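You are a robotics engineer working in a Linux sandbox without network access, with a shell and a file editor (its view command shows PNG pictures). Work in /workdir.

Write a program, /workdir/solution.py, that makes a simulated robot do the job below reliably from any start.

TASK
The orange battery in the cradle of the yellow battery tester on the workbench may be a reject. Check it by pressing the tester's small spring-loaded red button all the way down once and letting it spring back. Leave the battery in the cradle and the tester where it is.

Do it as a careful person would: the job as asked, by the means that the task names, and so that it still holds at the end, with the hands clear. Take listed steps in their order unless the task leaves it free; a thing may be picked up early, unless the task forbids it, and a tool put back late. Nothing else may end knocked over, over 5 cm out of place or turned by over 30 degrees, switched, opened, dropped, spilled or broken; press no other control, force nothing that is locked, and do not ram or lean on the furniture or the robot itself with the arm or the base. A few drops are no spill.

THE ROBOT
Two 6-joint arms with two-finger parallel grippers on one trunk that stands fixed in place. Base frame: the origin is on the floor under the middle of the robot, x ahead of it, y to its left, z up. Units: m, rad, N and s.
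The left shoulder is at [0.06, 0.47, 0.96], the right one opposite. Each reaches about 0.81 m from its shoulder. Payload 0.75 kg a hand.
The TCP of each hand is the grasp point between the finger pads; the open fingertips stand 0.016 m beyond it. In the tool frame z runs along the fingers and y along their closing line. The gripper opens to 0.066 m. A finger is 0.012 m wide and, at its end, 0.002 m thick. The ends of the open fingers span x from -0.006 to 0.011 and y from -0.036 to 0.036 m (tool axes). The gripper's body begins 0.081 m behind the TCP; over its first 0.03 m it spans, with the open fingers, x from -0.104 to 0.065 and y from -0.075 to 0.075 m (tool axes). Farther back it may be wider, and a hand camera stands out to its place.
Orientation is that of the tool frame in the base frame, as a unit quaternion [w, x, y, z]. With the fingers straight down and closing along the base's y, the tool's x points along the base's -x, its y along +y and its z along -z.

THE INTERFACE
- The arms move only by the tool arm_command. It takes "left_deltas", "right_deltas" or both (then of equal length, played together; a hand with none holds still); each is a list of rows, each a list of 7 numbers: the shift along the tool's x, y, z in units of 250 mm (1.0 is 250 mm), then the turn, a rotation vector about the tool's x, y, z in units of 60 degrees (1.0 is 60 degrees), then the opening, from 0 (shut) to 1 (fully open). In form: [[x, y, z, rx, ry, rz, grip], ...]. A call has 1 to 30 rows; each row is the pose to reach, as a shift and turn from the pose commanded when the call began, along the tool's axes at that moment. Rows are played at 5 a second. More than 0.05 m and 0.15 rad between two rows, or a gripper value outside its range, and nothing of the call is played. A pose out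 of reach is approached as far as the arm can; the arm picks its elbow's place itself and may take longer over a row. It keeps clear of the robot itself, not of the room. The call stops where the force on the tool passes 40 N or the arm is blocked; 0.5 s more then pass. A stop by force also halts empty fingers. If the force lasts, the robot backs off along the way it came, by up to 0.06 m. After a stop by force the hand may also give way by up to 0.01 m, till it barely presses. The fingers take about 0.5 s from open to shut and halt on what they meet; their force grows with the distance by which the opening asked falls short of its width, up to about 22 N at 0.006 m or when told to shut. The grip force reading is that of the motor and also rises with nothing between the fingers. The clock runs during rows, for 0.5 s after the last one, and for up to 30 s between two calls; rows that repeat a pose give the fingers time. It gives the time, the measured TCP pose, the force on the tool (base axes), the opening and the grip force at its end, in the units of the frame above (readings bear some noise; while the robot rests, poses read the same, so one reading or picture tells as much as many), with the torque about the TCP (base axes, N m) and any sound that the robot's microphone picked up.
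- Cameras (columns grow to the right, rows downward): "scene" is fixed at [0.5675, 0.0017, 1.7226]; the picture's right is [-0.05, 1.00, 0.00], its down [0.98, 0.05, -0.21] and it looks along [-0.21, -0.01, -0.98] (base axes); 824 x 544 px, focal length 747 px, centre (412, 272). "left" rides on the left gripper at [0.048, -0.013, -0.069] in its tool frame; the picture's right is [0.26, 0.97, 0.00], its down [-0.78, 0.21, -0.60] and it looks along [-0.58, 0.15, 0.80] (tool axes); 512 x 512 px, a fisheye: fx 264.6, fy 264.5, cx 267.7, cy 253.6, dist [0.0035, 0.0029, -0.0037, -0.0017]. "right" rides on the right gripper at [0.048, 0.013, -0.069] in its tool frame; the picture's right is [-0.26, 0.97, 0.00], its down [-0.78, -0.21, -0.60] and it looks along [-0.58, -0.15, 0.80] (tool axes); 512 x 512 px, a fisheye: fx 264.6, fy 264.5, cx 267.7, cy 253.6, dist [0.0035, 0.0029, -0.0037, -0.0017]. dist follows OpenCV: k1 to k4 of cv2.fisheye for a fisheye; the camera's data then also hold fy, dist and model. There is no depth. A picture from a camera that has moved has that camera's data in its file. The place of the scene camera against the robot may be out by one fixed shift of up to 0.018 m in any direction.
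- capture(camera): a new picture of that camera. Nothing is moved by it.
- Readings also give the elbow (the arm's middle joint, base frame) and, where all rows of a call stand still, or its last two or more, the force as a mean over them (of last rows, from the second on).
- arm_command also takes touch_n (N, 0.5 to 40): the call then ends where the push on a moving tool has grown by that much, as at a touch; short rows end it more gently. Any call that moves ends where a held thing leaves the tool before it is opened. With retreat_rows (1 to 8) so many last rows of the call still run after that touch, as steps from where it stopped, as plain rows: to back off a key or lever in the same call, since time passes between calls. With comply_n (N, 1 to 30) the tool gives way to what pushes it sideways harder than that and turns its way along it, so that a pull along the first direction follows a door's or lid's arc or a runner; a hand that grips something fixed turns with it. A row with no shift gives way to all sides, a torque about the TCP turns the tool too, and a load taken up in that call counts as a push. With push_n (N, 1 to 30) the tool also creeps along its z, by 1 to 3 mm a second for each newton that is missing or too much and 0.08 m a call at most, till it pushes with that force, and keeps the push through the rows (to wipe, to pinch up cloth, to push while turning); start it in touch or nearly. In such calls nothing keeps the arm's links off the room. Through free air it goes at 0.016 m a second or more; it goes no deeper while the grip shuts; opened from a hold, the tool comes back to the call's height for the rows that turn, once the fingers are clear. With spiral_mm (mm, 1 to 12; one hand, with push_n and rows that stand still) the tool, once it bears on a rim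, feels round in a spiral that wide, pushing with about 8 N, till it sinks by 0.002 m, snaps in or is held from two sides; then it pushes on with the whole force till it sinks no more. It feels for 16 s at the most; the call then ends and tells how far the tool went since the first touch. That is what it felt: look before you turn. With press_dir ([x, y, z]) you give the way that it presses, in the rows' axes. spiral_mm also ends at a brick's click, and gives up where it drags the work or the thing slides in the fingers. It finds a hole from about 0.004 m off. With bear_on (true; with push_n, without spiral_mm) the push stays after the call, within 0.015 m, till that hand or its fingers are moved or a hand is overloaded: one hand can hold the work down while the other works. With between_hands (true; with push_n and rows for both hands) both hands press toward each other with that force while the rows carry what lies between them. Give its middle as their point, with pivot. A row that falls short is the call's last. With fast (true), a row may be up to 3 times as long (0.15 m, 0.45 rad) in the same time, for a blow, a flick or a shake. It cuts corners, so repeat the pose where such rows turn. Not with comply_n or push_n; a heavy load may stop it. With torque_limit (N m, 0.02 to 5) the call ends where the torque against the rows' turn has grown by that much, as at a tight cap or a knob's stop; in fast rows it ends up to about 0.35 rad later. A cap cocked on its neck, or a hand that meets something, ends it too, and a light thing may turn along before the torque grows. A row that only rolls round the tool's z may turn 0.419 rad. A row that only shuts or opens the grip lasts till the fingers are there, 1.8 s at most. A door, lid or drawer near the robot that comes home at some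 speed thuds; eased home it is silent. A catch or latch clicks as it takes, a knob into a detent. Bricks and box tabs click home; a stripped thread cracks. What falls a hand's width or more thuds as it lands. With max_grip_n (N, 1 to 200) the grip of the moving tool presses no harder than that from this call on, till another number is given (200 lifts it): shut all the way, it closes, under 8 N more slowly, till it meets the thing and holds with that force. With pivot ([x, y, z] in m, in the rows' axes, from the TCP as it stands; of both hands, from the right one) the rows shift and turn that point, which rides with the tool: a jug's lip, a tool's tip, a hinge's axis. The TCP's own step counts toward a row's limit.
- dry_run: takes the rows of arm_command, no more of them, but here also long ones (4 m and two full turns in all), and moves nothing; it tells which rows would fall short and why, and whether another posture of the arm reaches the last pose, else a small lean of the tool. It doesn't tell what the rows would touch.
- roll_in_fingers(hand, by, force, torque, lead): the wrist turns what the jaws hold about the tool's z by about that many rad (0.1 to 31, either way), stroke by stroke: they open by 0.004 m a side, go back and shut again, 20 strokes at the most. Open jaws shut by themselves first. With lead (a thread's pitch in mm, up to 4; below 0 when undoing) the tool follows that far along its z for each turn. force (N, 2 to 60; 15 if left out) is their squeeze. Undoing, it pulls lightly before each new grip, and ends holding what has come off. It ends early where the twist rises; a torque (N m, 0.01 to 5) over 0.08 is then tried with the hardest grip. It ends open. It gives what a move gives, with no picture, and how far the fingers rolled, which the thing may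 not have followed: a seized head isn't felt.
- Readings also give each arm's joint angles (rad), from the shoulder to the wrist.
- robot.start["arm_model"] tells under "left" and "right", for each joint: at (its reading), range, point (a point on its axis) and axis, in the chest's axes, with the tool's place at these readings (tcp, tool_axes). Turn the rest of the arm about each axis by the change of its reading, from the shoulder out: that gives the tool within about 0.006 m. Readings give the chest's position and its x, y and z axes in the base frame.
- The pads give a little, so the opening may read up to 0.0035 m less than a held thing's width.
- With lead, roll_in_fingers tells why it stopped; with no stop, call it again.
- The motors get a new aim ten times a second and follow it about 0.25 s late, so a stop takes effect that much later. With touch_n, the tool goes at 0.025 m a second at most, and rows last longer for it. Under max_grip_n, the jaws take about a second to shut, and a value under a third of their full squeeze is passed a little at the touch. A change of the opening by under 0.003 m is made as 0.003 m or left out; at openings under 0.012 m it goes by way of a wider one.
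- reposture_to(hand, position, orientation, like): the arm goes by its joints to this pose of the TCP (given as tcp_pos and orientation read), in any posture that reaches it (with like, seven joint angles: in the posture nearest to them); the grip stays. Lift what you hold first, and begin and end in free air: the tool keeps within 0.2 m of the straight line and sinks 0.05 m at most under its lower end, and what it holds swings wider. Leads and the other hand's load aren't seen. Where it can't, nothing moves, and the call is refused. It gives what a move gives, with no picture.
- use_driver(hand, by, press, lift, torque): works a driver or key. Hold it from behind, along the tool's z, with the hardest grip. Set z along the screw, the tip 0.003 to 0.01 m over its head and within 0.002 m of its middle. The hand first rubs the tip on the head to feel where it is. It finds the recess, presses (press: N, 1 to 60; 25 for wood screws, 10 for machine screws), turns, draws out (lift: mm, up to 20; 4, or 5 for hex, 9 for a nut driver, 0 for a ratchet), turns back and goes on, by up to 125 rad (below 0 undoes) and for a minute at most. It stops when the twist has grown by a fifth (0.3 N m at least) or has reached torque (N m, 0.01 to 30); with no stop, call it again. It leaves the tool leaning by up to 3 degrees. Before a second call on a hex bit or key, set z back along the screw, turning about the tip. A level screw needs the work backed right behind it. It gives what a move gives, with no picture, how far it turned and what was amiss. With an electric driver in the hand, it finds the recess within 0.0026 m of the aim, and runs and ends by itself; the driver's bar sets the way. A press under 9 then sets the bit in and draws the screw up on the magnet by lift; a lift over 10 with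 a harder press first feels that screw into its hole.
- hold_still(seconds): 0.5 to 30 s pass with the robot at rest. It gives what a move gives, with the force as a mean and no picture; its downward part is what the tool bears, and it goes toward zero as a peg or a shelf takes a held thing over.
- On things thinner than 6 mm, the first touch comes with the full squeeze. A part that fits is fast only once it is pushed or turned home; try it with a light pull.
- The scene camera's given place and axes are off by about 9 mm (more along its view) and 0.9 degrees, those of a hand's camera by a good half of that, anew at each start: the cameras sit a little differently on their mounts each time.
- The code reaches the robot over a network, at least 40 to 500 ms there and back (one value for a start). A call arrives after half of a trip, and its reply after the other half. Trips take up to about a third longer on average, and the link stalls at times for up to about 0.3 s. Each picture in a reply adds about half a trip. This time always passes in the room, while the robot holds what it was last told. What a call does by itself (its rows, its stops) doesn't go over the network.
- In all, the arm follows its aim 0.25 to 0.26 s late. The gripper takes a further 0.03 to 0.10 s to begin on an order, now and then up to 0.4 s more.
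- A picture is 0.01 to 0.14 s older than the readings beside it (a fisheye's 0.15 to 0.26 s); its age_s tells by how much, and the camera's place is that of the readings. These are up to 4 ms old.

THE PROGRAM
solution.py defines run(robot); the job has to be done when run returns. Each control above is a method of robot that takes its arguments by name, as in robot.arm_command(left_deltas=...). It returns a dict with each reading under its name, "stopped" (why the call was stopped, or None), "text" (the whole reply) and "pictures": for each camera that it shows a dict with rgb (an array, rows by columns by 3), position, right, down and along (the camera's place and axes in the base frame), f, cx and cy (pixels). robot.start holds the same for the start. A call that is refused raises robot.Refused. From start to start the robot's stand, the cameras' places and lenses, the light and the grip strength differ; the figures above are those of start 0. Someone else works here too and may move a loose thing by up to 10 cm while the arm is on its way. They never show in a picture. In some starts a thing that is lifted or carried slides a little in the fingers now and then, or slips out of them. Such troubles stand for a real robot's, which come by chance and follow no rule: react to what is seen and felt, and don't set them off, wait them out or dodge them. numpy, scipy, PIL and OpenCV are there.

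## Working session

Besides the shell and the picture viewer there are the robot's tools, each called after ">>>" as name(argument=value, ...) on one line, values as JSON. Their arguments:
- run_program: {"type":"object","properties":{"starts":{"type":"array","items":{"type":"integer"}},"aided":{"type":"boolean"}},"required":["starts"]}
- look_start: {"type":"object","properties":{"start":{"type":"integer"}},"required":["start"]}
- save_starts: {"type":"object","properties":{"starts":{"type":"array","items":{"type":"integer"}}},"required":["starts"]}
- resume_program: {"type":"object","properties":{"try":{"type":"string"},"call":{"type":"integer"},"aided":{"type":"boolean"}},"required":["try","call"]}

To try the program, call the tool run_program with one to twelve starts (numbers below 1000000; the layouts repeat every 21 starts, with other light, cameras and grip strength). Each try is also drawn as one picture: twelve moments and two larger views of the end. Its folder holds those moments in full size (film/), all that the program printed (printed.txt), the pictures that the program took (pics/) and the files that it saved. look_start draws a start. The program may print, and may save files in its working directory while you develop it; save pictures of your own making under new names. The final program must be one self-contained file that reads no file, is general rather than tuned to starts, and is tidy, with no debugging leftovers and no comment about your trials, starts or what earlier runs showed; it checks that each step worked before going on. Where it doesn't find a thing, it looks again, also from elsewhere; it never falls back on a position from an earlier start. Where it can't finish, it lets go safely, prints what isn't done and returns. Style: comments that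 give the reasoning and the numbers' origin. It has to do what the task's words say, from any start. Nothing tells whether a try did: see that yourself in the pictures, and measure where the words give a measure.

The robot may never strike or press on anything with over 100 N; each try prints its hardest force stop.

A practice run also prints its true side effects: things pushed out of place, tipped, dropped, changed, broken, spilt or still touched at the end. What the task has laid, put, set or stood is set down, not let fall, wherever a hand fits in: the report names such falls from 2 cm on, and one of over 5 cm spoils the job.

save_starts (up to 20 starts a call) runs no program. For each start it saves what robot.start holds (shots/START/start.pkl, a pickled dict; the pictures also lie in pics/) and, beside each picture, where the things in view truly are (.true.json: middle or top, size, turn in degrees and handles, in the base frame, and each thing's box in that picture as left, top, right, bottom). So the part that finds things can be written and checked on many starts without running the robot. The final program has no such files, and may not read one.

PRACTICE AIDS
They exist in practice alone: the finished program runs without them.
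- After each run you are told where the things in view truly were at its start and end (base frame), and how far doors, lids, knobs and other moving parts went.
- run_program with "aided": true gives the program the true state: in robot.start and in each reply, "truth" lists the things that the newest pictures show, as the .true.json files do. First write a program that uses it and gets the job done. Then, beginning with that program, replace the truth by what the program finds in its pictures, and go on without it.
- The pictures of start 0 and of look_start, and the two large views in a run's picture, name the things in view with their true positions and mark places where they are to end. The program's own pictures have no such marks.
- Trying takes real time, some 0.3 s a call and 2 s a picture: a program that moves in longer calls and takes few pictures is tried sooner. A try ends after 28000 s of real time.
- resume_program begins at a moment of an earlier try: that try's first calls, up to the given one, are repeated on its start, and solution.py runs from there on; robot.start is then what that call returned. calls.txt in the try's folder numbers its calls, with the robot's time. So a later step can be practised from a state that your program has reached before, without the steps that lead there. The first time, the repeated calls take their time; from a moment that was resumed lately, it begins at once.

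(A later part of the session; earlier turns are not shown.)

View /workdir/m0.png

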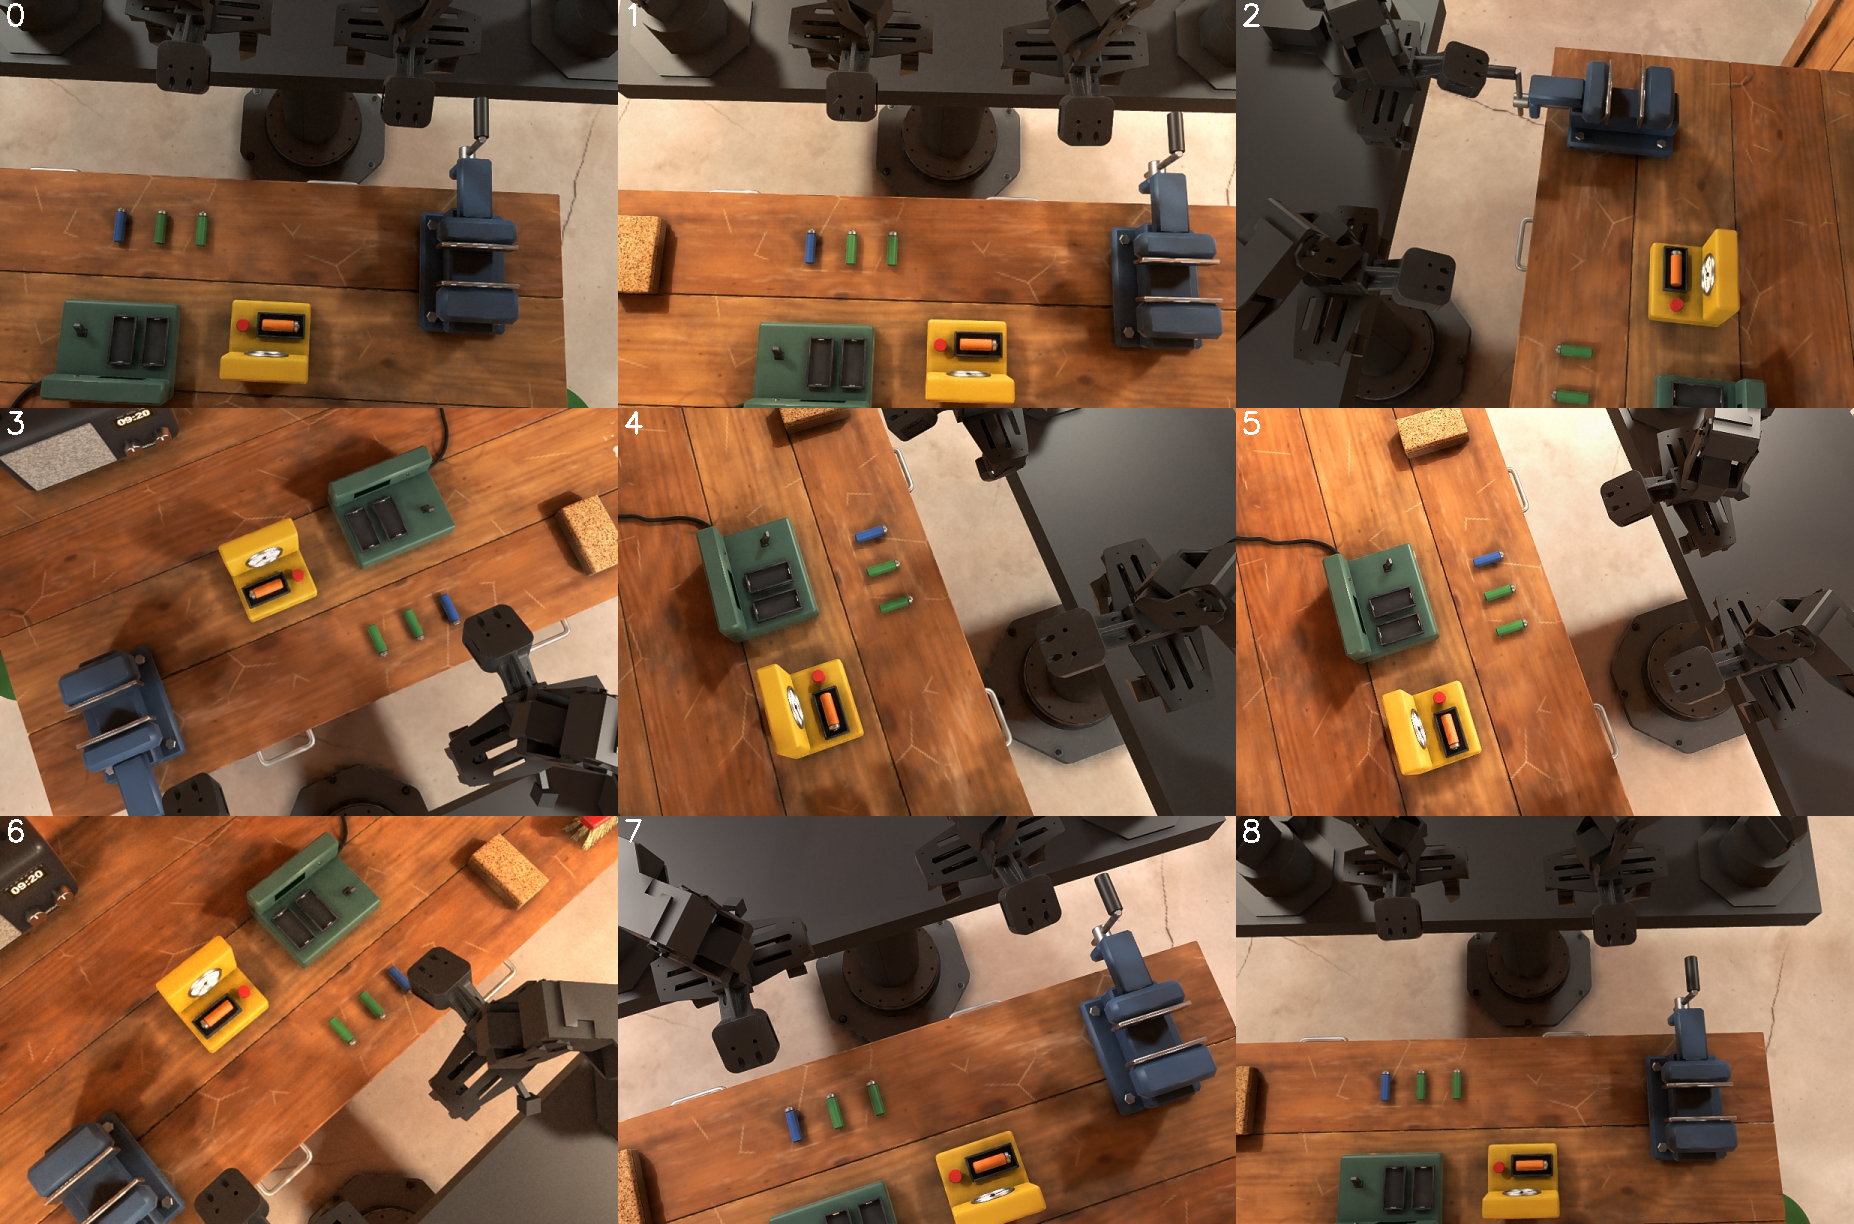

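View /workdir/m1.png

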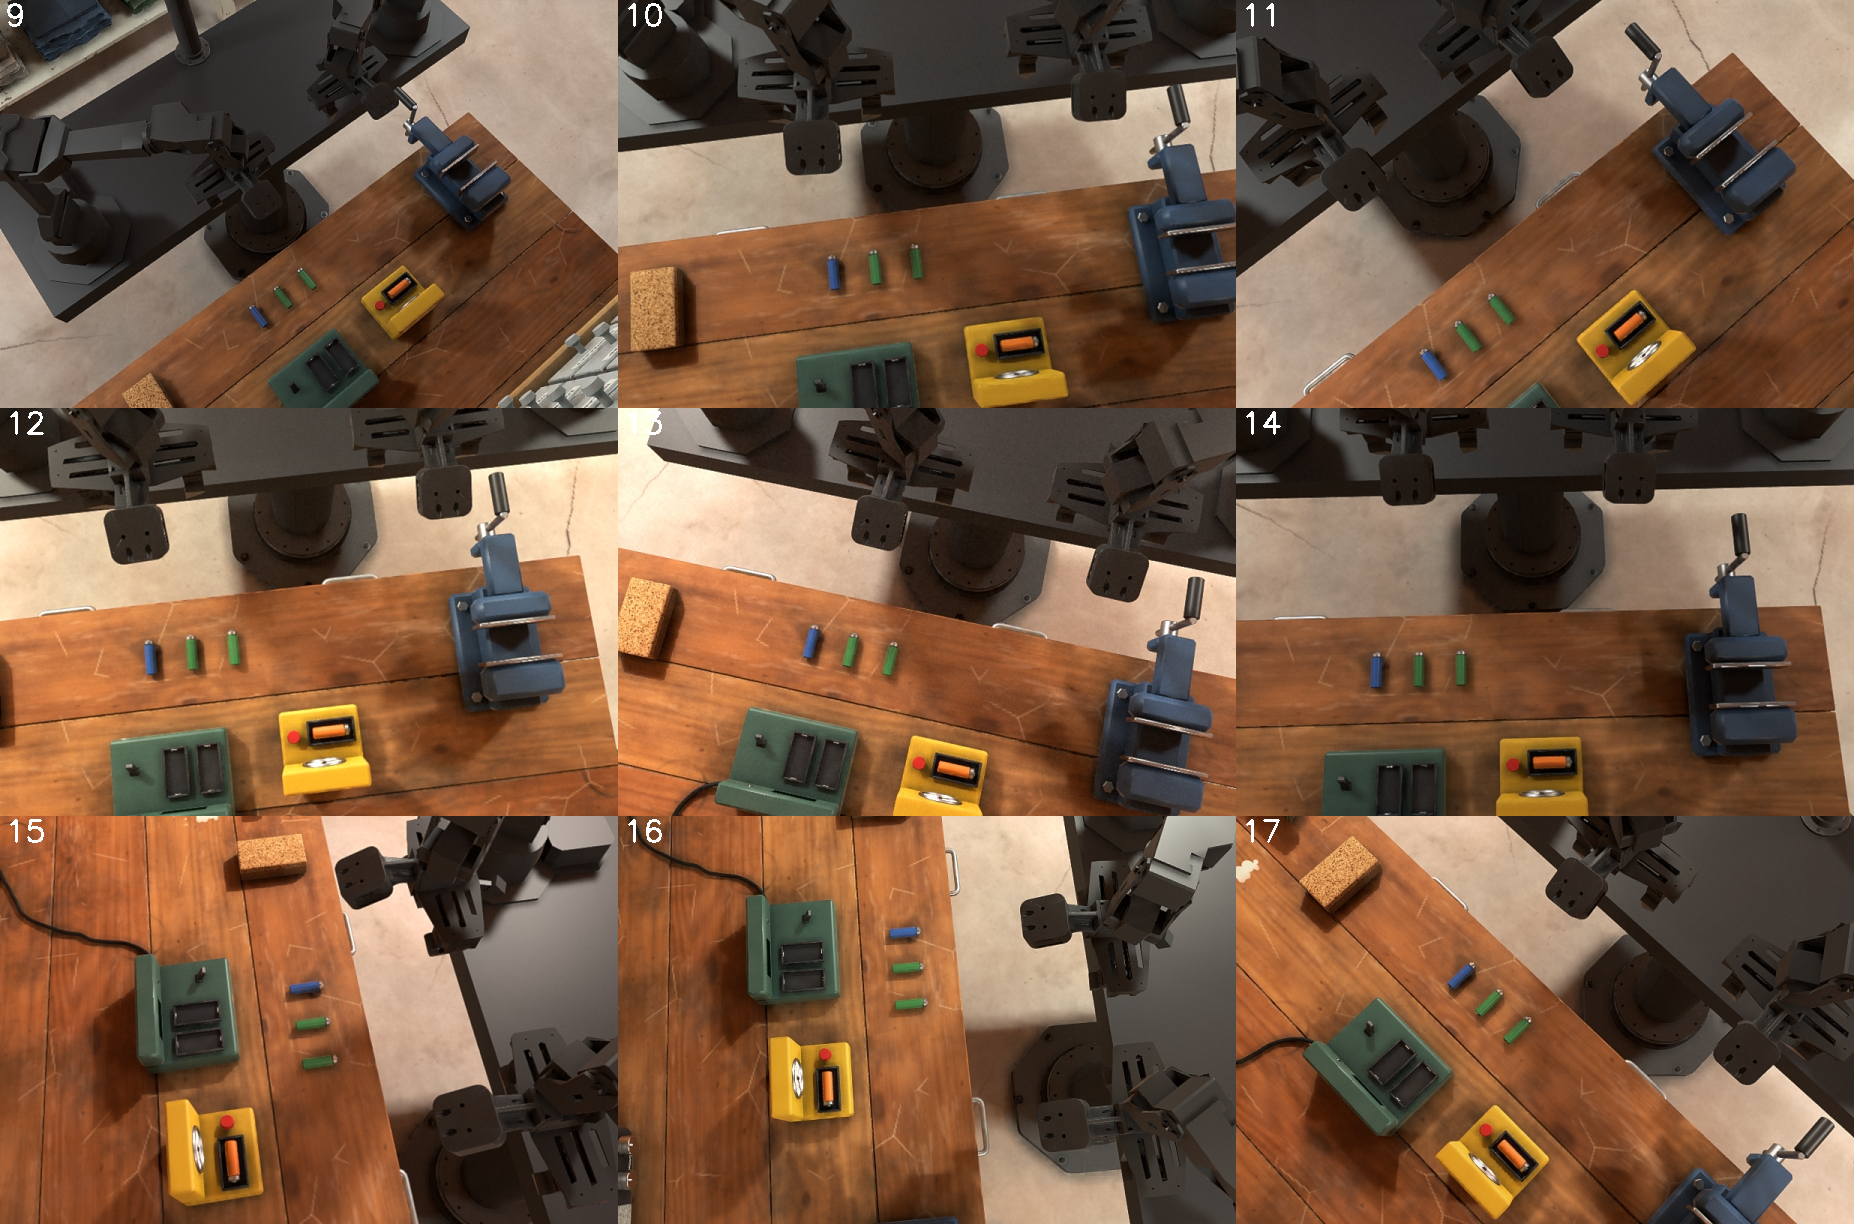

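```bash
cd /workdir && cat > zoom.py <<'E'
import pickle,json,numpy as np,cv2
ims=[]
for s in [0,2,3,4,6,9]:
    d=pickle.load(open(f'shots/{s}/start.pkl','rb'))
    t=json.load(open(f'shots/{s}/pics/000_scene.true.json'))['things']
    b=[x for x in t if x['name']=='battery tester'][0]['box']
    cx,cy=(b[0]+b[2])//2,(b[1]+b[3])//2
    im=cv2.copyMakeBorder(d['pictures']['scene']['rgb'][:,:,::-1],100,100,100,100,0)
    ims.append(cv2.resize(im[cy+15:cy+185,cx+15:cx+185],(600,600),interpolation=cv2.INTER_CUBIC))
cv2.imwrite('z.png',np.vstack([np.hstack(ims[:3]),np.hstack(ims[3:])]))
ims=[]
for s in [0,3,4]:
  for c in ('left','right'):
    d=pickle.load(open(f'shots/{s}/start.pkl','rb'))
    ims.append(d['pictures'][c]['rgb'][:,:,::-1])
cv2.imwrite('z2.png',np.vstack([np.hstack(ims[0::2]),np.hstack(ims[1::2])]))
E
python3 zoom.py
```

```text
(no output)
```

View /workdir/z.png

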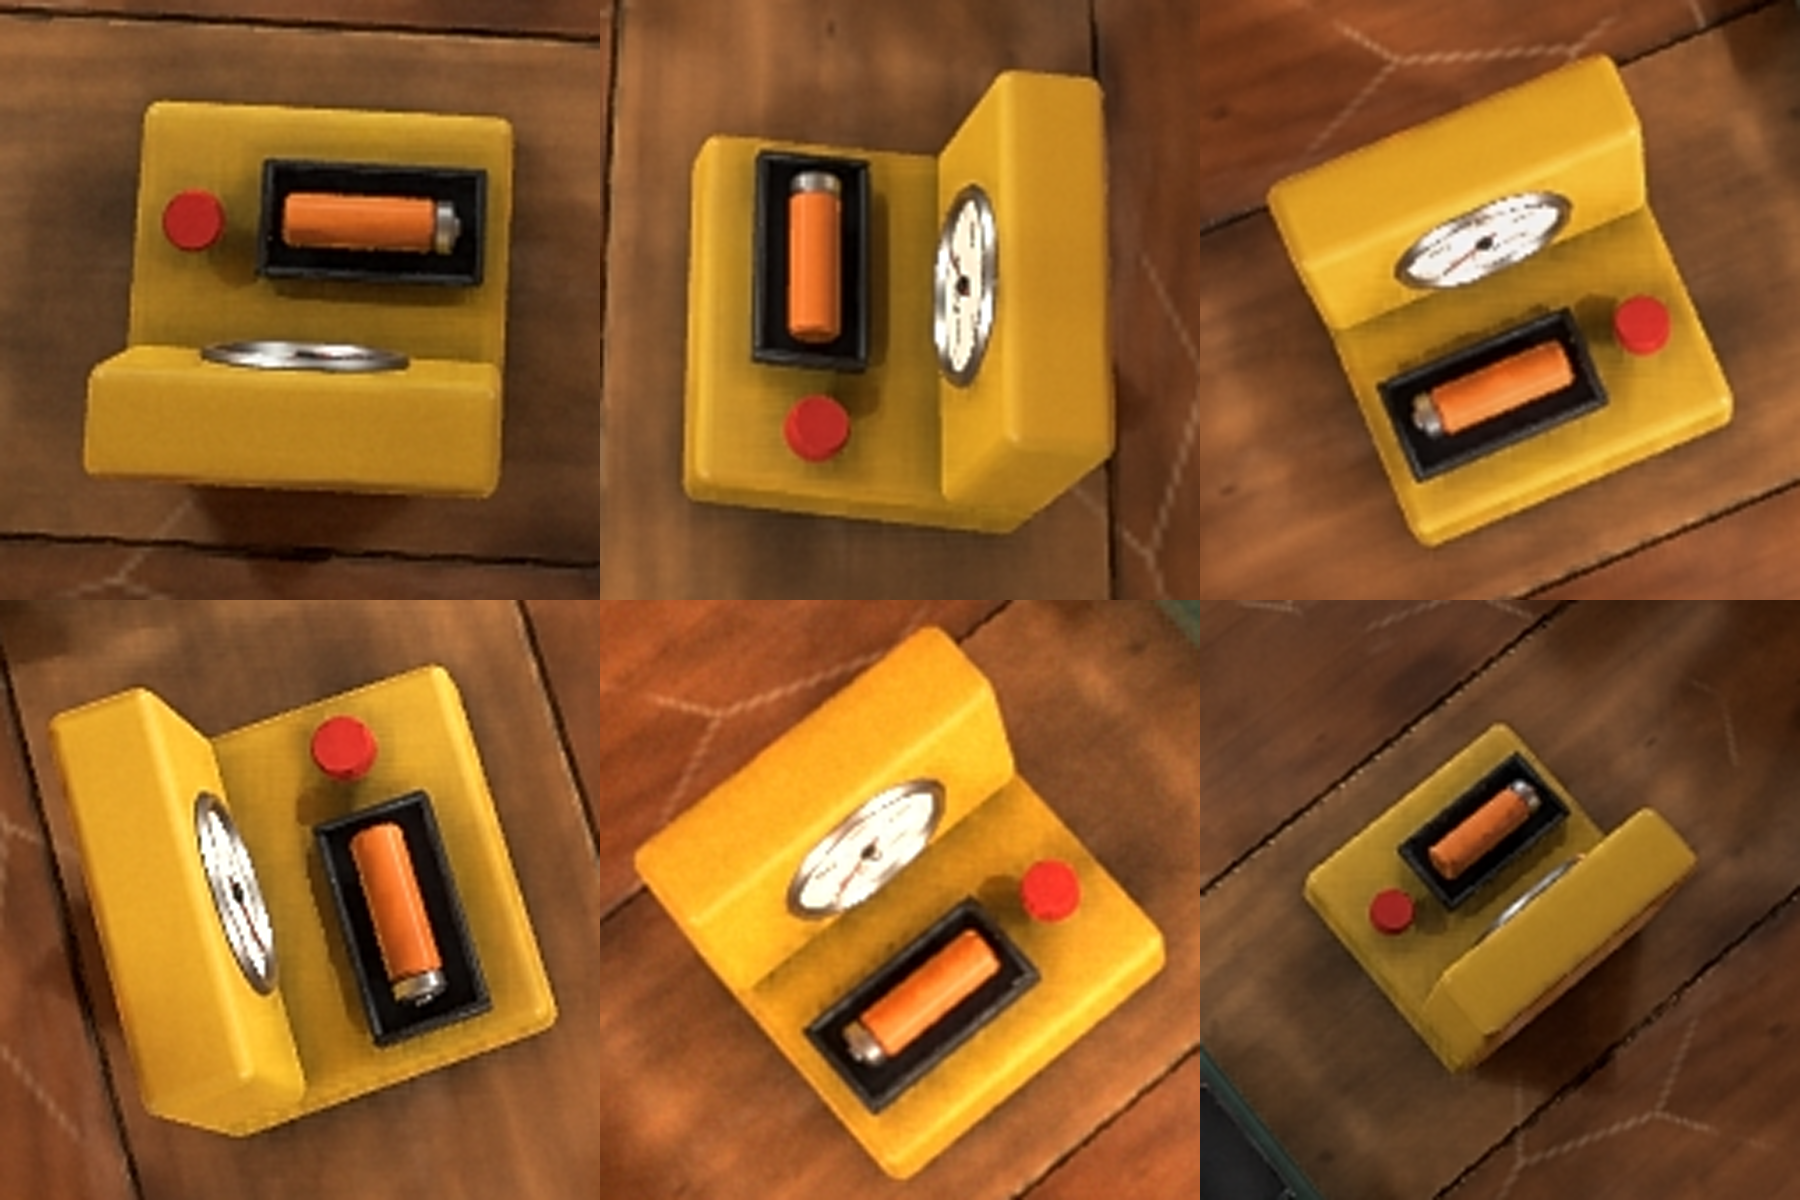

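View /workdir/z2.png

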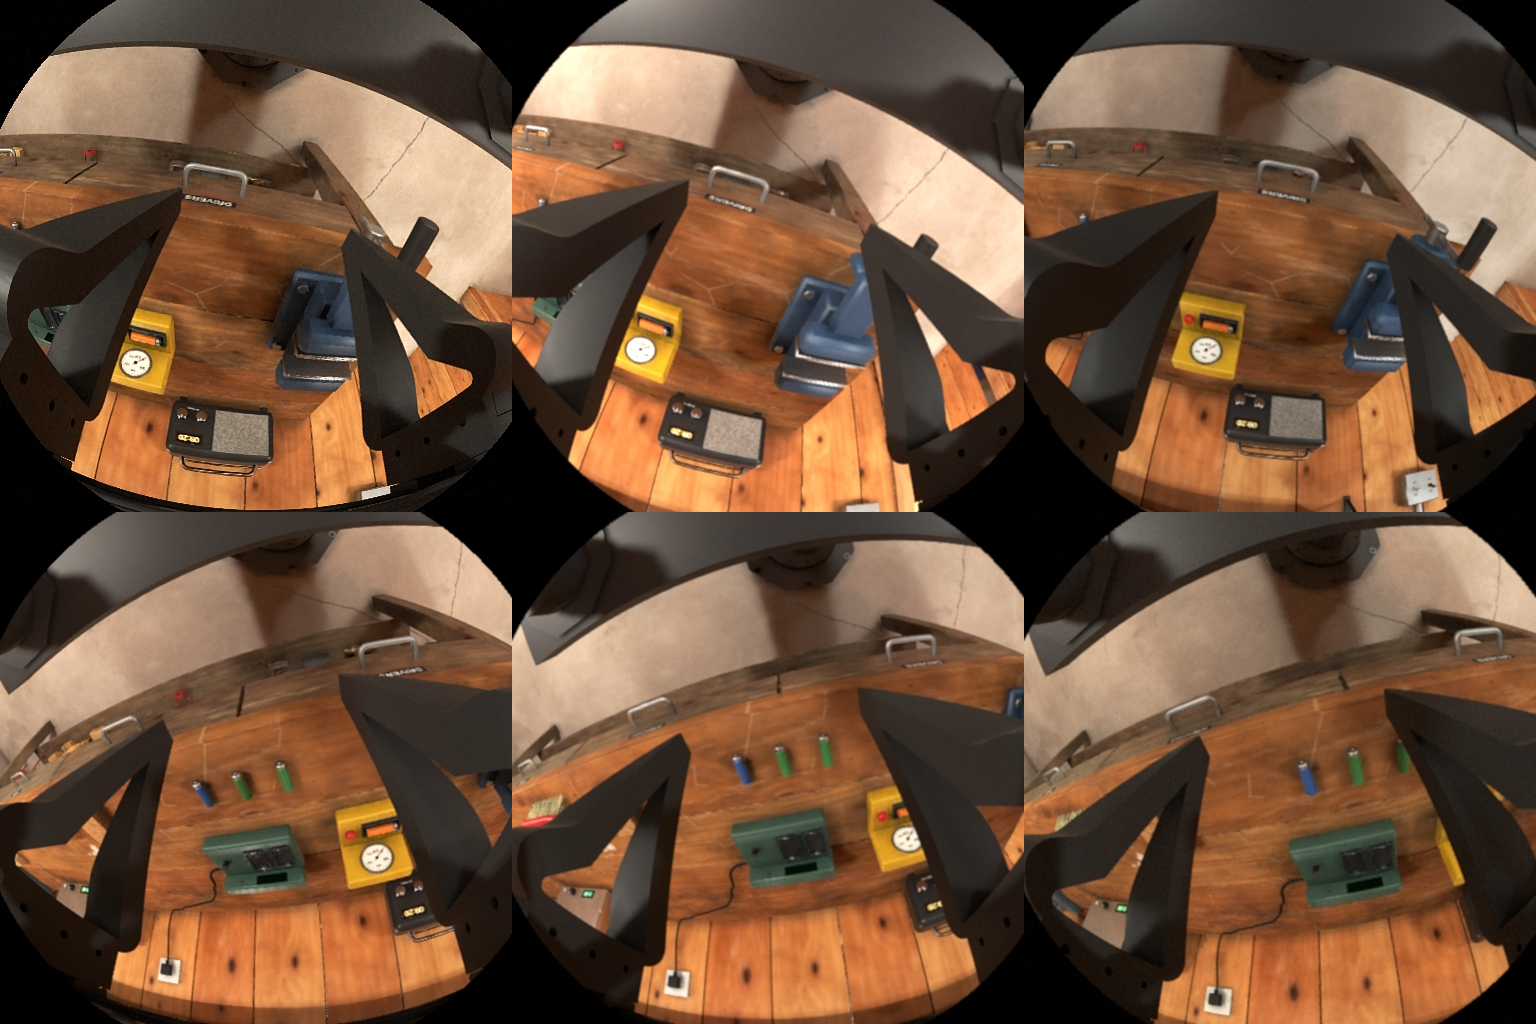

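```bash
cd /workdir && cat > solution.py <<'E'
import numpy as np, pickle, cv2
from scipy.spatial.transform import Rotation as Rot

LOG=[]
def quat(q): return Rot.from_quat([q[1],q[2],q[3],q[0]]).as_matrix()
def lean(az,tilt):
    down=np.diag([-1.,1,-1])
    return Rot.from_euler('z',az).as_matrix()@Rot.from_euler('y',-tilt).as_matrix()@down

class Arm:
    def __init__(s,robot):
        s.r=robot; s.last=robot.start
        s.p=np.array(s.last['right_tcp_pos']); s.R=quat(s.last['right_orientation']); s.g=1.0
    def rows(s,p,R,step,hold=0):
        d=s.R.T@(p-s.p); w=Rot.from_matrix(s.R.T@R).as_rotvec()
        n=int(max(1,np.ceil(np.linalg.norm(d)/step),np.ceil(np.linalg.norm(w)/0.1)))
        rows=[[*(d*k/n/0.25),*(w*k/n/np.radians(60)),s.g] for k in range(1,n+1)]
        rows+= [rows[-1]]*hold
        return [[float(v) for v in r] for r in rows]
    def go(s,p,R=None,step=0.025,hold=0,tag='',**kw):
        R=s.R if R is None else R
        s.last=s.r.arm_command(right_deltas=s.rows(p,R,step,hold),**kw)
        s.p=np.array(p); s.R=R
        m=np.array(s.last['right_tcp_pos'])
        e=Rot.from_matrix(quat(s.last['right_orientation'])@R.T).as_rotvec()
        print(tag,'t',s.last['time_s'],'cmd',s.p.round(4),'err mm',((m-s.p)*1000).round(1),'rot',np.degrees(e).round(1),'F',s.last['right_ft_force'],s.last['stopped'],list(s.last.get('pictures',{})),[t['now'] for t in s.last.get('truth',[]) if t['name']=='battery test button'] if isinstance(s.last.get('truth'),list) else type(s.last.get('truth')))
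        LOG.append((tag,s.p.copy(),s.R.copy(),s.last))
    def cap(s,c='right',tag=''):
        r=s.r.capture(camera=c); LOG.append((tag,s.p.copy(),s.R.copy(),r)); return r

def run(robot):
    tr=robot.start['truth']
    print(type(tr), str(tr)[:300])
    things=tr if isinstance(tr,list) else tr['things']
    B=np.array([t for t in things if t['name']=='battery test button'][0]['handles'][0])
    a=Arm(robot)
    sh=np.array([0.06,-0.47,0.96])
    az=np.arctan2(B[1]-sh[1],B[0]-sh[0]); D=np.hypot(*(B-sh)[:2])
    for tilt in np.radians(np.arange(30,70,1)):
        if np.hypot(D-0.216*np.sin(tilt),B[2]-0.96+0.216*np.cos(tilt))<0.575: break
    print('tilt',np.degrees(tilt),'az',np.degrees(az))
    R=lean(az,tilt)
    tip=np.array([0.006,0,0.016])
    z=R[:,2]
    p=B-R@tip-0.08*z+[0,0,0.05]
    print(robot.dry_run(right_deltas=a.rows(p,R,0.025))['text'])
    a.go(p,R,hold=2,tag='look')
    print(a.last['text'])
    r=a.cap(); print(r['text']); a.cap('scene')
    a.g=0.0
    a.go(p,R,hold=3,tag='shut'); print(a.last['text'])
    for back,up in [(0.04,0.035),(0.0,0.03),(0,0.02)]:
        want=B-R@tip-back*z+[0,0,up]
        a.go(want+(a.p-np.array(a.last['right_tcp_pos'])),hold=2,step=0.01,tag=f'app{back},{up}')
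        a.go(want+(a.p-np.array(a.last['right_tcp_pos'])),hold=2,step=0.01,tag=f'app{back},{up}')
        print('   off',(np.array(a.last['right_tcp_pos'])-want).round(4))
        a.cap()
    a.cap('scene'); a.cap('left')
    for k in range(14):
        a.go(a.p+[0,0,-0.003],hold=2,tag=f'press{k}')
        r=a.cap()
        print('    now',[t['now'] for t in r.get('truth',[]) if t['name']=='battery test button'], a.last['right_tcp_pos'])
        if a.last['stopped']: break
    a.cap('scene')
    a.go(a.p+[0,0,0.06],hold=2,step=0.01,tag='up')
    a.cap()
    pickle.dump(LOG,open('log.pkl','wb'))
E
```

```text
(no output)
```

>>> run_program(starts=[2], aided=true)

```text
start 2: the program ran to its end; ended at 38 s after 47 calls; force stops 0; side effects: none; picture: runs/003_start2/film.png
truly, at the start (base frame, m): battery test button middle [0.639, -0.027, 0.933], slid to -0.0 (shut 0.0, open 0.005); vice handle middle [0.37, 0.28, 0.975], turned to 0.0 degrees (shut 0.0, open 360.0); vice jaw middle [0.473, 0.28, 0.974], slid to 0.0 (shut 0.0, open 0.043); rechargeable battery middle [0.505, -0.1, 0.907], turned -180.0 degrees; rechargeable battery middle [0.505, -0.16, 0.907], turned -180.0 degrees; rechargeable battery middle [0.505, -0.22, 0.907], turned -180.0 degrees; rechargeable battery middle [0.637, 0.025, 0.936], turned 90.0 degrees; charger switch middle [0.654, -0.247, 0.943], turned to -0.0 degrees (shut 0.0, open 50.0); battery tester middle [0.655, 0.01, 0.95], turned -90.0 degrees
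truly, at the end (base frame, m): battery test button middle [0.639, -0.027, 0.933], slid to -0.0 (shut 0.0, open 0.005); battery tester middle [0.655, 0.01, 0.95], turned -90.0 degrees; rechargeable battery middle [0.637, 0.025, 0.936], turned 90.0 degrees; battery charger middle [0.68, -0.2, 0.932], turned -90.0 degrees; rechargeable battery middle [0.505, -0.16, 0.907], turned -180.0 degrees; vice handle middle [0.37, 0.28, 0.975], turned to 0.0 degrees (shut 0.0, open 360.0); driver drawer middle [0.624, 0.093, 0.777], slid to 0.0 (shut 0.0, open 0.33); vice jaw middle [0.473, 0.28, 0.974], slid to 0.0 (shut 0.0, open 0.043); radio tuning knob middle [0.916, 0.081, 0.956], turned to 0.0 degrees (shut 0.0, open 270.0); radio volume knob middle [0.916, 0.128, 0.956], turned to 0.0 degrees (shut 0.0, open 270.0); radio middle [0.967, 0.18, 0.996], turned -90.0 degrees; wrench drawer middle [0.624, -0.382, 0.777], slid to 0.0 (shut 0.0, open 0.33)
truly, parts that move: battery test button slides from 0 (shut) to 5 (open) mm: -0 at the start, -0 to 5 on the way, -0 at the end; vice handle turns from 0 (shut) to 360 (open) degrees: 0 at the start, 0 to 0 on the way, 0 at the end; vice jaw slides from 0 (shut) to 43 (open) mm: 0 at the start, 0 to 0 on the way, 0 at the end; charger switch turns from 0 (shut) to 50 (open) degrees: -0 at the start, -0 to -0 on the way, -0 at the end; driver drawer slides from 0 (shut) to 330 (open) mm: 0 at the start, 0 to 0 on the way, 0 at the end; radio tuning knob turns from 0 (shut) to 270 (open) degrees: 0 at the start, 0 to 0 on the way, 0 at the end; radio volume knob turns from 0 (shut) to 270 (open) degrees: 0 at the start, 0 to 0 on the way, 0 at the end; wrench drawer slides from 0 (shut) to 330 (open) mm: 0 at the start, 0 to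 0 on the way, 0 at the end
0.3] F [8.8, 6.9, 5.4] None [] [-0.0]
   off [ 0.0009 -0.0002 -0.0049]
press0 t 17.2 cmd [ 0.634  -0.0347  0.9631] err mm [-0.8  2.2  3.4] rot [0.5 0.2 0.4] F [6.8, 6.9, 6.6] None [] [-0.0]
    now [-0.0] [0.6332, -0.0325, 0.9665]
press1 t 18.6 cmd [ 0.634  -0.0347  0.9601] err mm [-0.9  1.9  1.8] rot [0.4 0.4 0.3] F [11.0, 7.9, 5.3] None [] [-0.0]
    now [-0.0] [0.6331, -0.0328, 0.9619]
press2 t 19.9 cmd [ 0.634  -0.0347  0.9571] err mm [-1.1  1.7  0.7] rot [0.4 0.4 0.2] F [11.0, 10.4, 5.7] None [] [0.0027]
    now [0.0027] [0.6329, -0.033, 0.9578]
press3 t 21.3 cmd [ 0.634  -0.0347  0.9541] err mm [-0.7  1.6  1.2] rot [0.5 0.1 0.2] F [14.3, 11.3, 7.2] None [] [0.005]
    now [0.005] [0.6333, -0.0331, 0.9553]
press4 t 22.7 cmd [ 0.634  -0.0347  0.9511] err mm [-0.4  1.7  4.2] rot [0.7 0.2 0.2] F [11.7, 9.8, 7.1] None [] [0.005]
    now [0.005] [0.6336, -0.033, 0.9553]
press5 t 24.1 cmd [ 0.634  -0.0347  0.9481] err mm [0.2 2.3 6.9] rot [ 0.8 -0.2  0.1] F [9.2, 9.5, 7.5] None [] [0.005]
    now [0.005] [0.6342, -0.0324, 0.955]
press6 t 25.4 cmd [ 0.634  -0.0347  0.9451] err mm [0.4 2.3 9.8] rot [ 0.9 -0.2  0.2] F [4.4, 4.2, 7.4] None [] [0.005]
    now [0.005] [0.6344, -0.0324, 0.9549]
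press7 t 26.8 cmd [ 0.634  -0.0347  0.9421] err mm [ 1.2  2.7 13. ] rot [ 1.1 -0.5  0.2] F [6.6, 6.3, 9.4] None [] [0.005]
    now [0.005] [0.6352, -0.032, 0.9551]
press8 t 28.2 cmd [ 0.634  -0.0347  0.9391] err mm [ 2.1  3.2 15.7] rot [ 1.5 -1.1  0.1] F [19.6, 16.0, 11.2] None [] [0.005]
    now [0.005] [0.6361, -0.0315, 0.9548]
press9 t 29.6 cmd [ 0.634  -0.0347  0.9361] err mm [ 2.4  3.3 18.7] rot [ 1.6 -1.3  0.1] F [14.1, 12.6, 12.3] None [] [0.005]
    now [0.005] [0.6364, -0.0314, 0.9548]
press10 t 30.9 cmd [ 0.634  -0.0347  0.9331] err mm [ 2.6  3.5 21.8] rot [ 1.7 -1.4  0.3] F [11.3, 9.0, 11.7] None [] [0.005]
    now [0.005] [0.6366, -0.0312, 0.9549]
press11 t 32.3 cmd [ 0.634  -0.0347  0.9301] err mm [ 3.6  4.  24.5] rot [ 2.  -1.8  0.1] F [20.1, 15.8, 14.6] None [] [0.005]
    now [0.005] [0.6376, -0.0307, 0.9546]
press12 t 33.7 cmd [ 0.634  -0.0347  0.9271] err mm [ 3.9  4.2 27.4] rot [ 2.1 -2.   0.1] F [18.5, 14.5, 14.7] None [] [0.005]
    now [0.005] [0.6379, -0.0305, 0.9545]
press13 t 35.1 cmd [ 0.634  -0.0347  0.9241] err mm [ 4.   4.3 30.4] rot [ 2.3 -2.1  0.1] F [15.2, 12.2, 14.4] None [] [0.005]
    now [0.005] [0.638, -0.0304, 0.9545]
up t 37.8 cmd [ 0.634  -0.0347  0.9841] err mm [-0.9  0.8 -2.5] rot [0.1 0.6 0.4] F [-25.3, -19.0, -6.1] None [] [-0.0]
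```

```bash
cd /workdir && ls runs/003_start2 runs/003_start2/pics runs/003_start2/film; head -c 6000 runs/003_start2/printed.txt; cat runs/003_start2/calls.txt | cut -c1-200 | head -20
```

```text
runs/003_start2:
calls.txt
film
film.png
log.pkl
pics
printed.txt
solution.py

runs/003_start2/film:
00_0s.png
01_4s.png
02_9s.png
03_9s.png
04_15s.png
05_16s.png
06_21s.png
07_27s.png
08_32s.png
09_32s.png
10_35s.png
11_38s.png

runs/003_start2/pics:
000_left.json
000_left.png
000_right.json
000_right.png
000_scene.json
000_scene.png
003_right.json
003_right.png
004_scene.json
004_scene.png
009_right.json
009_right.png
012_right.json
012_right.png
016_right.json
016_right.png
017_scene.json
017_scene.png
018_left.json
018_left.png
020_right.json
020_right.png
022_right.json
022_right.png
024_right.json
024_right.png
027_right.json
027_right.png
029_right.json
029_right.png
031_right.json
031_right.png
033_right.json
033_right.png
036_right.json
036_right.png
038_right.json
038_right.png
040_right.json
040_right.png
042_right.json
042_right.png
045_right.json
045_right.png
047_right.json
047_right.png
049_right.json
049_right.png
050_scene.json
050_scene.png
052_right.json
052_right.png
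<class 'list'> [{'name': 'battery test button', 'centre': [0.639, -0.027, 0.933], 'handles': [[0.639, -0.027, 0.938]], 'moves': 'slides', 'axis': [0.0, 0.0, -1.0], 'now': -0.0, 'shut_open': [0.0, 0.005]}, {'name': 'vice handle', 'centre': [0.37, 0.28, 0.975], 'handles': [[0.35, 0.28, 1.008]], 'moves': 'turns', 'ax
tilt 51.0 az 37.42004597335388
every row is in reach
look t 3.7 cmd [ 0.5827 -0.07    1.0531] err mm [-3.9 -0.6  0.7] rot [0.1 0.8 0.1] F [-17.6, -12.8, -4.3] None [] [-0.0]
time_s: 3.7
left_tcp_pos: [0.2621, 0.1244, 1.0938]
left_orientation: [-0.002, 0.0, 1.0, 0.005]
left_ft_force: [0.2, -0.7, 1.1]
left_mean force: [0.48, -0.8, 0.89]
left_wrist_torque: [0.1, 0.02, 0.01]
left_opening: 0.066
left_gripper_force: 0.1
left_joint angles: [1.042, 0.159, 0.0, 1.255, 0.0, 1.74, 1.04]
left_elbow: [0.1139, 0.378, 1.247]
right_tcp_pos: [0.5788, -0.0706, 1.0538]
right_orientation: [0.402, -0.289, 0.857, 0.141]
right_ft_force: [-17.6, -12.8, -4.3]
right_mean force: [-18.29, -13.58, -4.7]
right_wrist_torque: [-0.28, 0.33, -0.01]
right_opening: 0.066
right_gripper_force: 0.1
right_joint angles: [0.654, 0.522, 0.0, 1.079, 0.009, 0.661, 0.0]
right_elbow: [0.2201, -0.348, 1.19]
right joints allow a turn about the tool's z of: [2.967, -2.967]
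chest position: [0.0001, -0.0001, 0.9601]
chest axes: [[1.0, 0.0, 0.0], [0.0, 1.0, 0.0], [0.0, 0.0, 1.0]]
taken
shut t 5.8 cmd [ 0.5827 -0.07    1.0531] err mm [-1.2 -0.8  2.5] rot [ 0.2  0.3 -0.2] F [-18.8, -15.5, -7.0] None [] [-0.0]
time_s: 5.8
left_tcp_pos: [0.2621, 0.1245, 1.0937]
left_orientation: [-0.002, 0.0, 1.0, 0.005]
left_ft_force: [1.2, -0.4, 0.6]
left_mean force: [0.36, -0.92, 0.79]
left_wrist_torque: [0.09, 0.0, 0.03]
left_opening: 0.066
left_gripper_force: 0.1
left_joint angles: [1.042, 0.159, 0.0, 1.255, 0.0, 1.74, 1.04]
left_elbow: [0.1139, 0.378, 1.247]
right_tcp_pos: [0.5815, -0.0708, 1.0556]
right_orientation: [0.406, -0.287, 0.856, 0.14]
right_ft_force: [-18.8, -15.5, -7.0]
right_mean force: [-17.36, -12.73, -5.57]
right_wrist_torque: [0.28, -0.25, 0.01]
right_opening: 0.0
right_gripper_force: 21.7
right_joint angles: [0.653, 0.525, 0.0, 1.073, 0.003, 0.658, 0.003]
right_elbow: [0.2201, -0.3472, 1.1901]
right joints allow a turn about the tool's z of: [2.967, -2.967]
chest position: [0.0001, -0.0001, 0.9601]
chest axes: [[1.0, 0.0, 0.0], [0.0, 1.0, 0.0], [0.0, 0.0, 1.0]]
app0.04,0.035 t 8.1 cmd [ 0.6087 -0.0504  1.0104] err mm [-2.8 -0.2 -0.5] rot [0.1 0.8 0.2] F [-22.2, -15.6, -3.8] None [] [-0.0]
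app0.04,0.035 t 9.3 cmd [ 0.6102 -0.0509  1.0134] err mm [-2.1  1.   1.4] rot [0.4 0.4 0.3] F [-24.2, -16.6, -6.2] None [] [-0.0]
   off [0.0007 0.0013 0.0019]
app0.0,0.03 t 11.4 cmd [ 0.6342 -0.0333  0.9813] err mm [-2.6  1.2  0.4] rot [0.3 0.4 0.3] F [-27.7, -20.9, -5.1] None [] [-0.0]
app0.0,0.03 t 12.7 cmd [ 0.6348 -0.0335  0.9824] err mm [-3.2  1.6  0.9] rot [0.3 0.4 0.2] F [-27.7, -20.1, -5.5] None [] [-0.0]
   off [-0.0005  0.0004  0.0006]
app0,0.02 t 14.2 cmd [ 0.6353 -0.0338  0.9718] err mm [-1.9  2.4  6.6] rot [0.6 0.  0.2] F [5.9, 6.7, 6.5] None [] [-0.0]
app0,0.02 t 15.5 cmd [ 0.634  -0.0347  0.9661] err mm [-1.   2.2  1.7] rot [0.4 0.4 0.3] F [8.8, 6.9, 5.4] None [] [-0.0]
   off [ 0.0009 -0.0002 -0.0049]
press0 t 17.2 cmd [ 0.634  -0.0347  0.9631] err mm [-0.8  2.2  3.4] rot [0.5 0.2 0.4] F [6.8, 6.9, 6.6] None [] [-0.0]
    now [-0.0] [0.6332, -0.0325, 0.9665]
press1 t 18.6 cmd [ 0.634  -0.0347  0.9601] err mm [-0.9  1.9  1.8] rot [0.4 0.4 0.3] F [11.0, 7.9, 5.3] None [] [-0.0]
    now [-0.0] [0.6331, -0.0328, 0.9619]
press2 t 19.9 cmd [ 0.634  -0.0347  0.9571] err mm [-1.1  1.7  0.7] rot [0.4 0.4 0.2] F [11.0, 10.4, 5.7] None [] [0.0027]
    now [0.0027] [0.6329, -0.033, 0.9578]
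press3 t 21.3 cmd [ 0.634  -0.0347  0.9541] err mm [-0.7  1.6  1.2] rot [0.5 0.1 0.2] F [14.3, 11.3, 7.2] None [] [0.005]
    now [0.005] [0.6333, -0.0331, 0.9553]
press4 t 22.7 cmd [ 0.634  -0.0347  0.9511] err mm [-0.4  1.7  4.2] rot [0.7 0.2 0.2] F [11.7, 9.8, 7.1] None [] [0.005]
    now [0.005] [0.6336, -0.033, 0.9553]
press5 t 24.1 cmd [ 0.634  -0.0347  0.9481] err mm [0.2 2.3 6.9] rot [ 0.8 -0.2  0.1] F [9.2, 9.5, 7.5] None [] [0.005]
    now [0.005] [0.6342, -0.0324, 0.955]
press6 t 25.4 cmd [ 0.634  -0.0347  0.9451] err mm [0.4 2.3 9.8] rot [ 0.9 -0.2  0.2] F [4.4, 4.2, 7.4] None [] [0.005]
    now [0.005] [0.6344, -0.0324, 0.9549]
press7 t 26.8 cmd [ 0.634  -0.0347  0.9421] err mm [ 1.2  2.7 13. ] rot [ 1.1 -0.5  0.2] F [6.6, 6.3, 9.4] None [] [0.005]
    now [0.005] [0.6352, -0.032, 0.9551]
press8 t 28.2 cmd [ 0.634  -0.0347  0.9391] err mm [ 2.1  3.2 15.7] rot [ 1.5 -1.1  0.1] F [19.6, 16.0, 11.2] None [] [0.005]
    now [0.005] [0.6361, -0.0315, 0.9548]
press9 t 29.6 cmd [ 0.634  -0.0347  0.9361] err mm [ 2.4  3.3 18.7] rot [ 1.6 -1.3  0.1] F [14.1, 12.6, 12.3] None [] [0.005]
    now [0.005] [0.6364, -0.0314, 0.9548]
press10 t 30.9 cmd [ 0.634  -0.0347  0.9331] err mm [ 2.6  3.5 21.8] rot [ 1.7 -1.4  0.3] F [11.3, 9.0, 11.7] None [] [0.005]
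    now [0.005] [0.6366, -0.0312, 0.9549]
press11 t 32.3 cmd [ 0.634  -0.0347  0.9301] err mm [ 3.6  4.  24.5] rot [ 2.  -1.8  0.1] F [20.1, 15.8, 14.6] None [] [0.005]
    now [0.005] [0.6376, -0.0307, 0.9546]
press12 t 33.7 cmd [ 0.634  -0.0347  0.9271] err mm [ 3.9  4.2 27.4] rot [ 2.1 -2.   0.1] F [18.5, 14.5, 14.7] None [] [0.005]
    now [0.005] [0.6379, -0.0305, 0.9545]
press13 t 35.1 cmd [ 0.634  -0.0347  0.9241] err mm [ 4.   4.3 30.4] rot [ 2.3 -2.1  0.1] F [15.2, 12.2, 14.4] None [] [0.005]
    now [0.005] [0.638, -0.0304, 0.9545]
up t 37.8 cmd [ 0.634  -0.0347  0.9841] err mm [-0.9  0.8 -2.5] rot [0.1 0.6 0.4] F [-25.3, -19.0, -6.1] None [] [-0.0]
1 0.1 s dry_run
2 3.7 s arm_command
3 3.8 s capture
4 4.0 s capture
5 5.8 s arm_command
6 8.1 s arm_command
7 9.3 s arm_command
8 9.4 s capture
9 11.4 s arm_command
10 12.7 s arm_command
11 12.8 s capture
12 14.2 s arm_command
13 15.5 s arm_command
14 15.6 s capture
15 15.7 s capture
16 15.9 s capture
17 17.2 s arm_command
18 17.3 s capture
19 18.6 s arm_command
20 18.6 s capture
```

View /workdir/runs/003_start2/film.png

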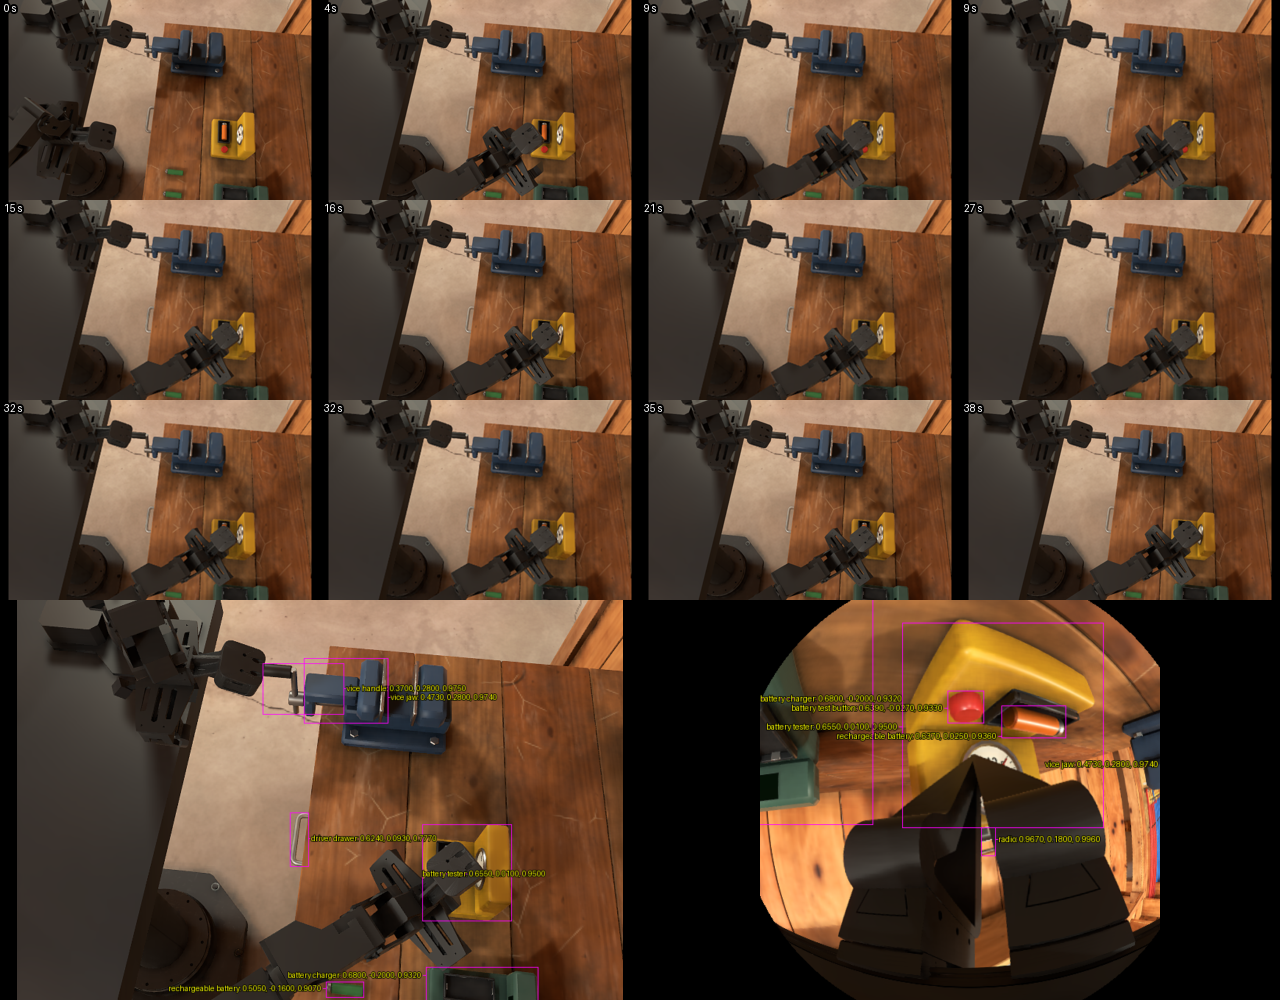

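```bash
cd /workdir && cat > mont.py <<'E'
import sys,cv2,numpy as np,glob,os
def mont(files,out,crop=None,size=450,cols=4):
    ims=[]
    for f in files:
        im=cv2.imread(f)
        if crop: im=im[crop[1]:crop[3],crop[0]:crop[2]]
        im=cv2.resize(im,(size,int(size*im.shape[0]/im.shape[1])),interpolation=cv2.INTER_CUBIC)
        cv2.putText(im,f.split('/')[1][-9:]+' '+os.path.basename(f)[:3],(5,20),0,0.6,(255,255,255),2)
        ims.append(im)
    while len(ims)%cols: ims.append(np.zeros_like(ims[0]))
    cv2.imwrite(out,np.vstack([np.hstack(ims[i:i+cols]) for i in range(0,len(ims),cols)]))
E
python3 -c "
from mont import *
d='runs/003_start2/pics/'
mont([d+'%03d_right.png'%k for k in (3,9,12,16,22,24,27,49)],'a.png')
mont([d+'%03d_right.png'%k for k in (12,16,22,24,27,49)],'b.png',crop=(200,120,350,270),size=500,cols=3)
"
```

```text
(no output)
```

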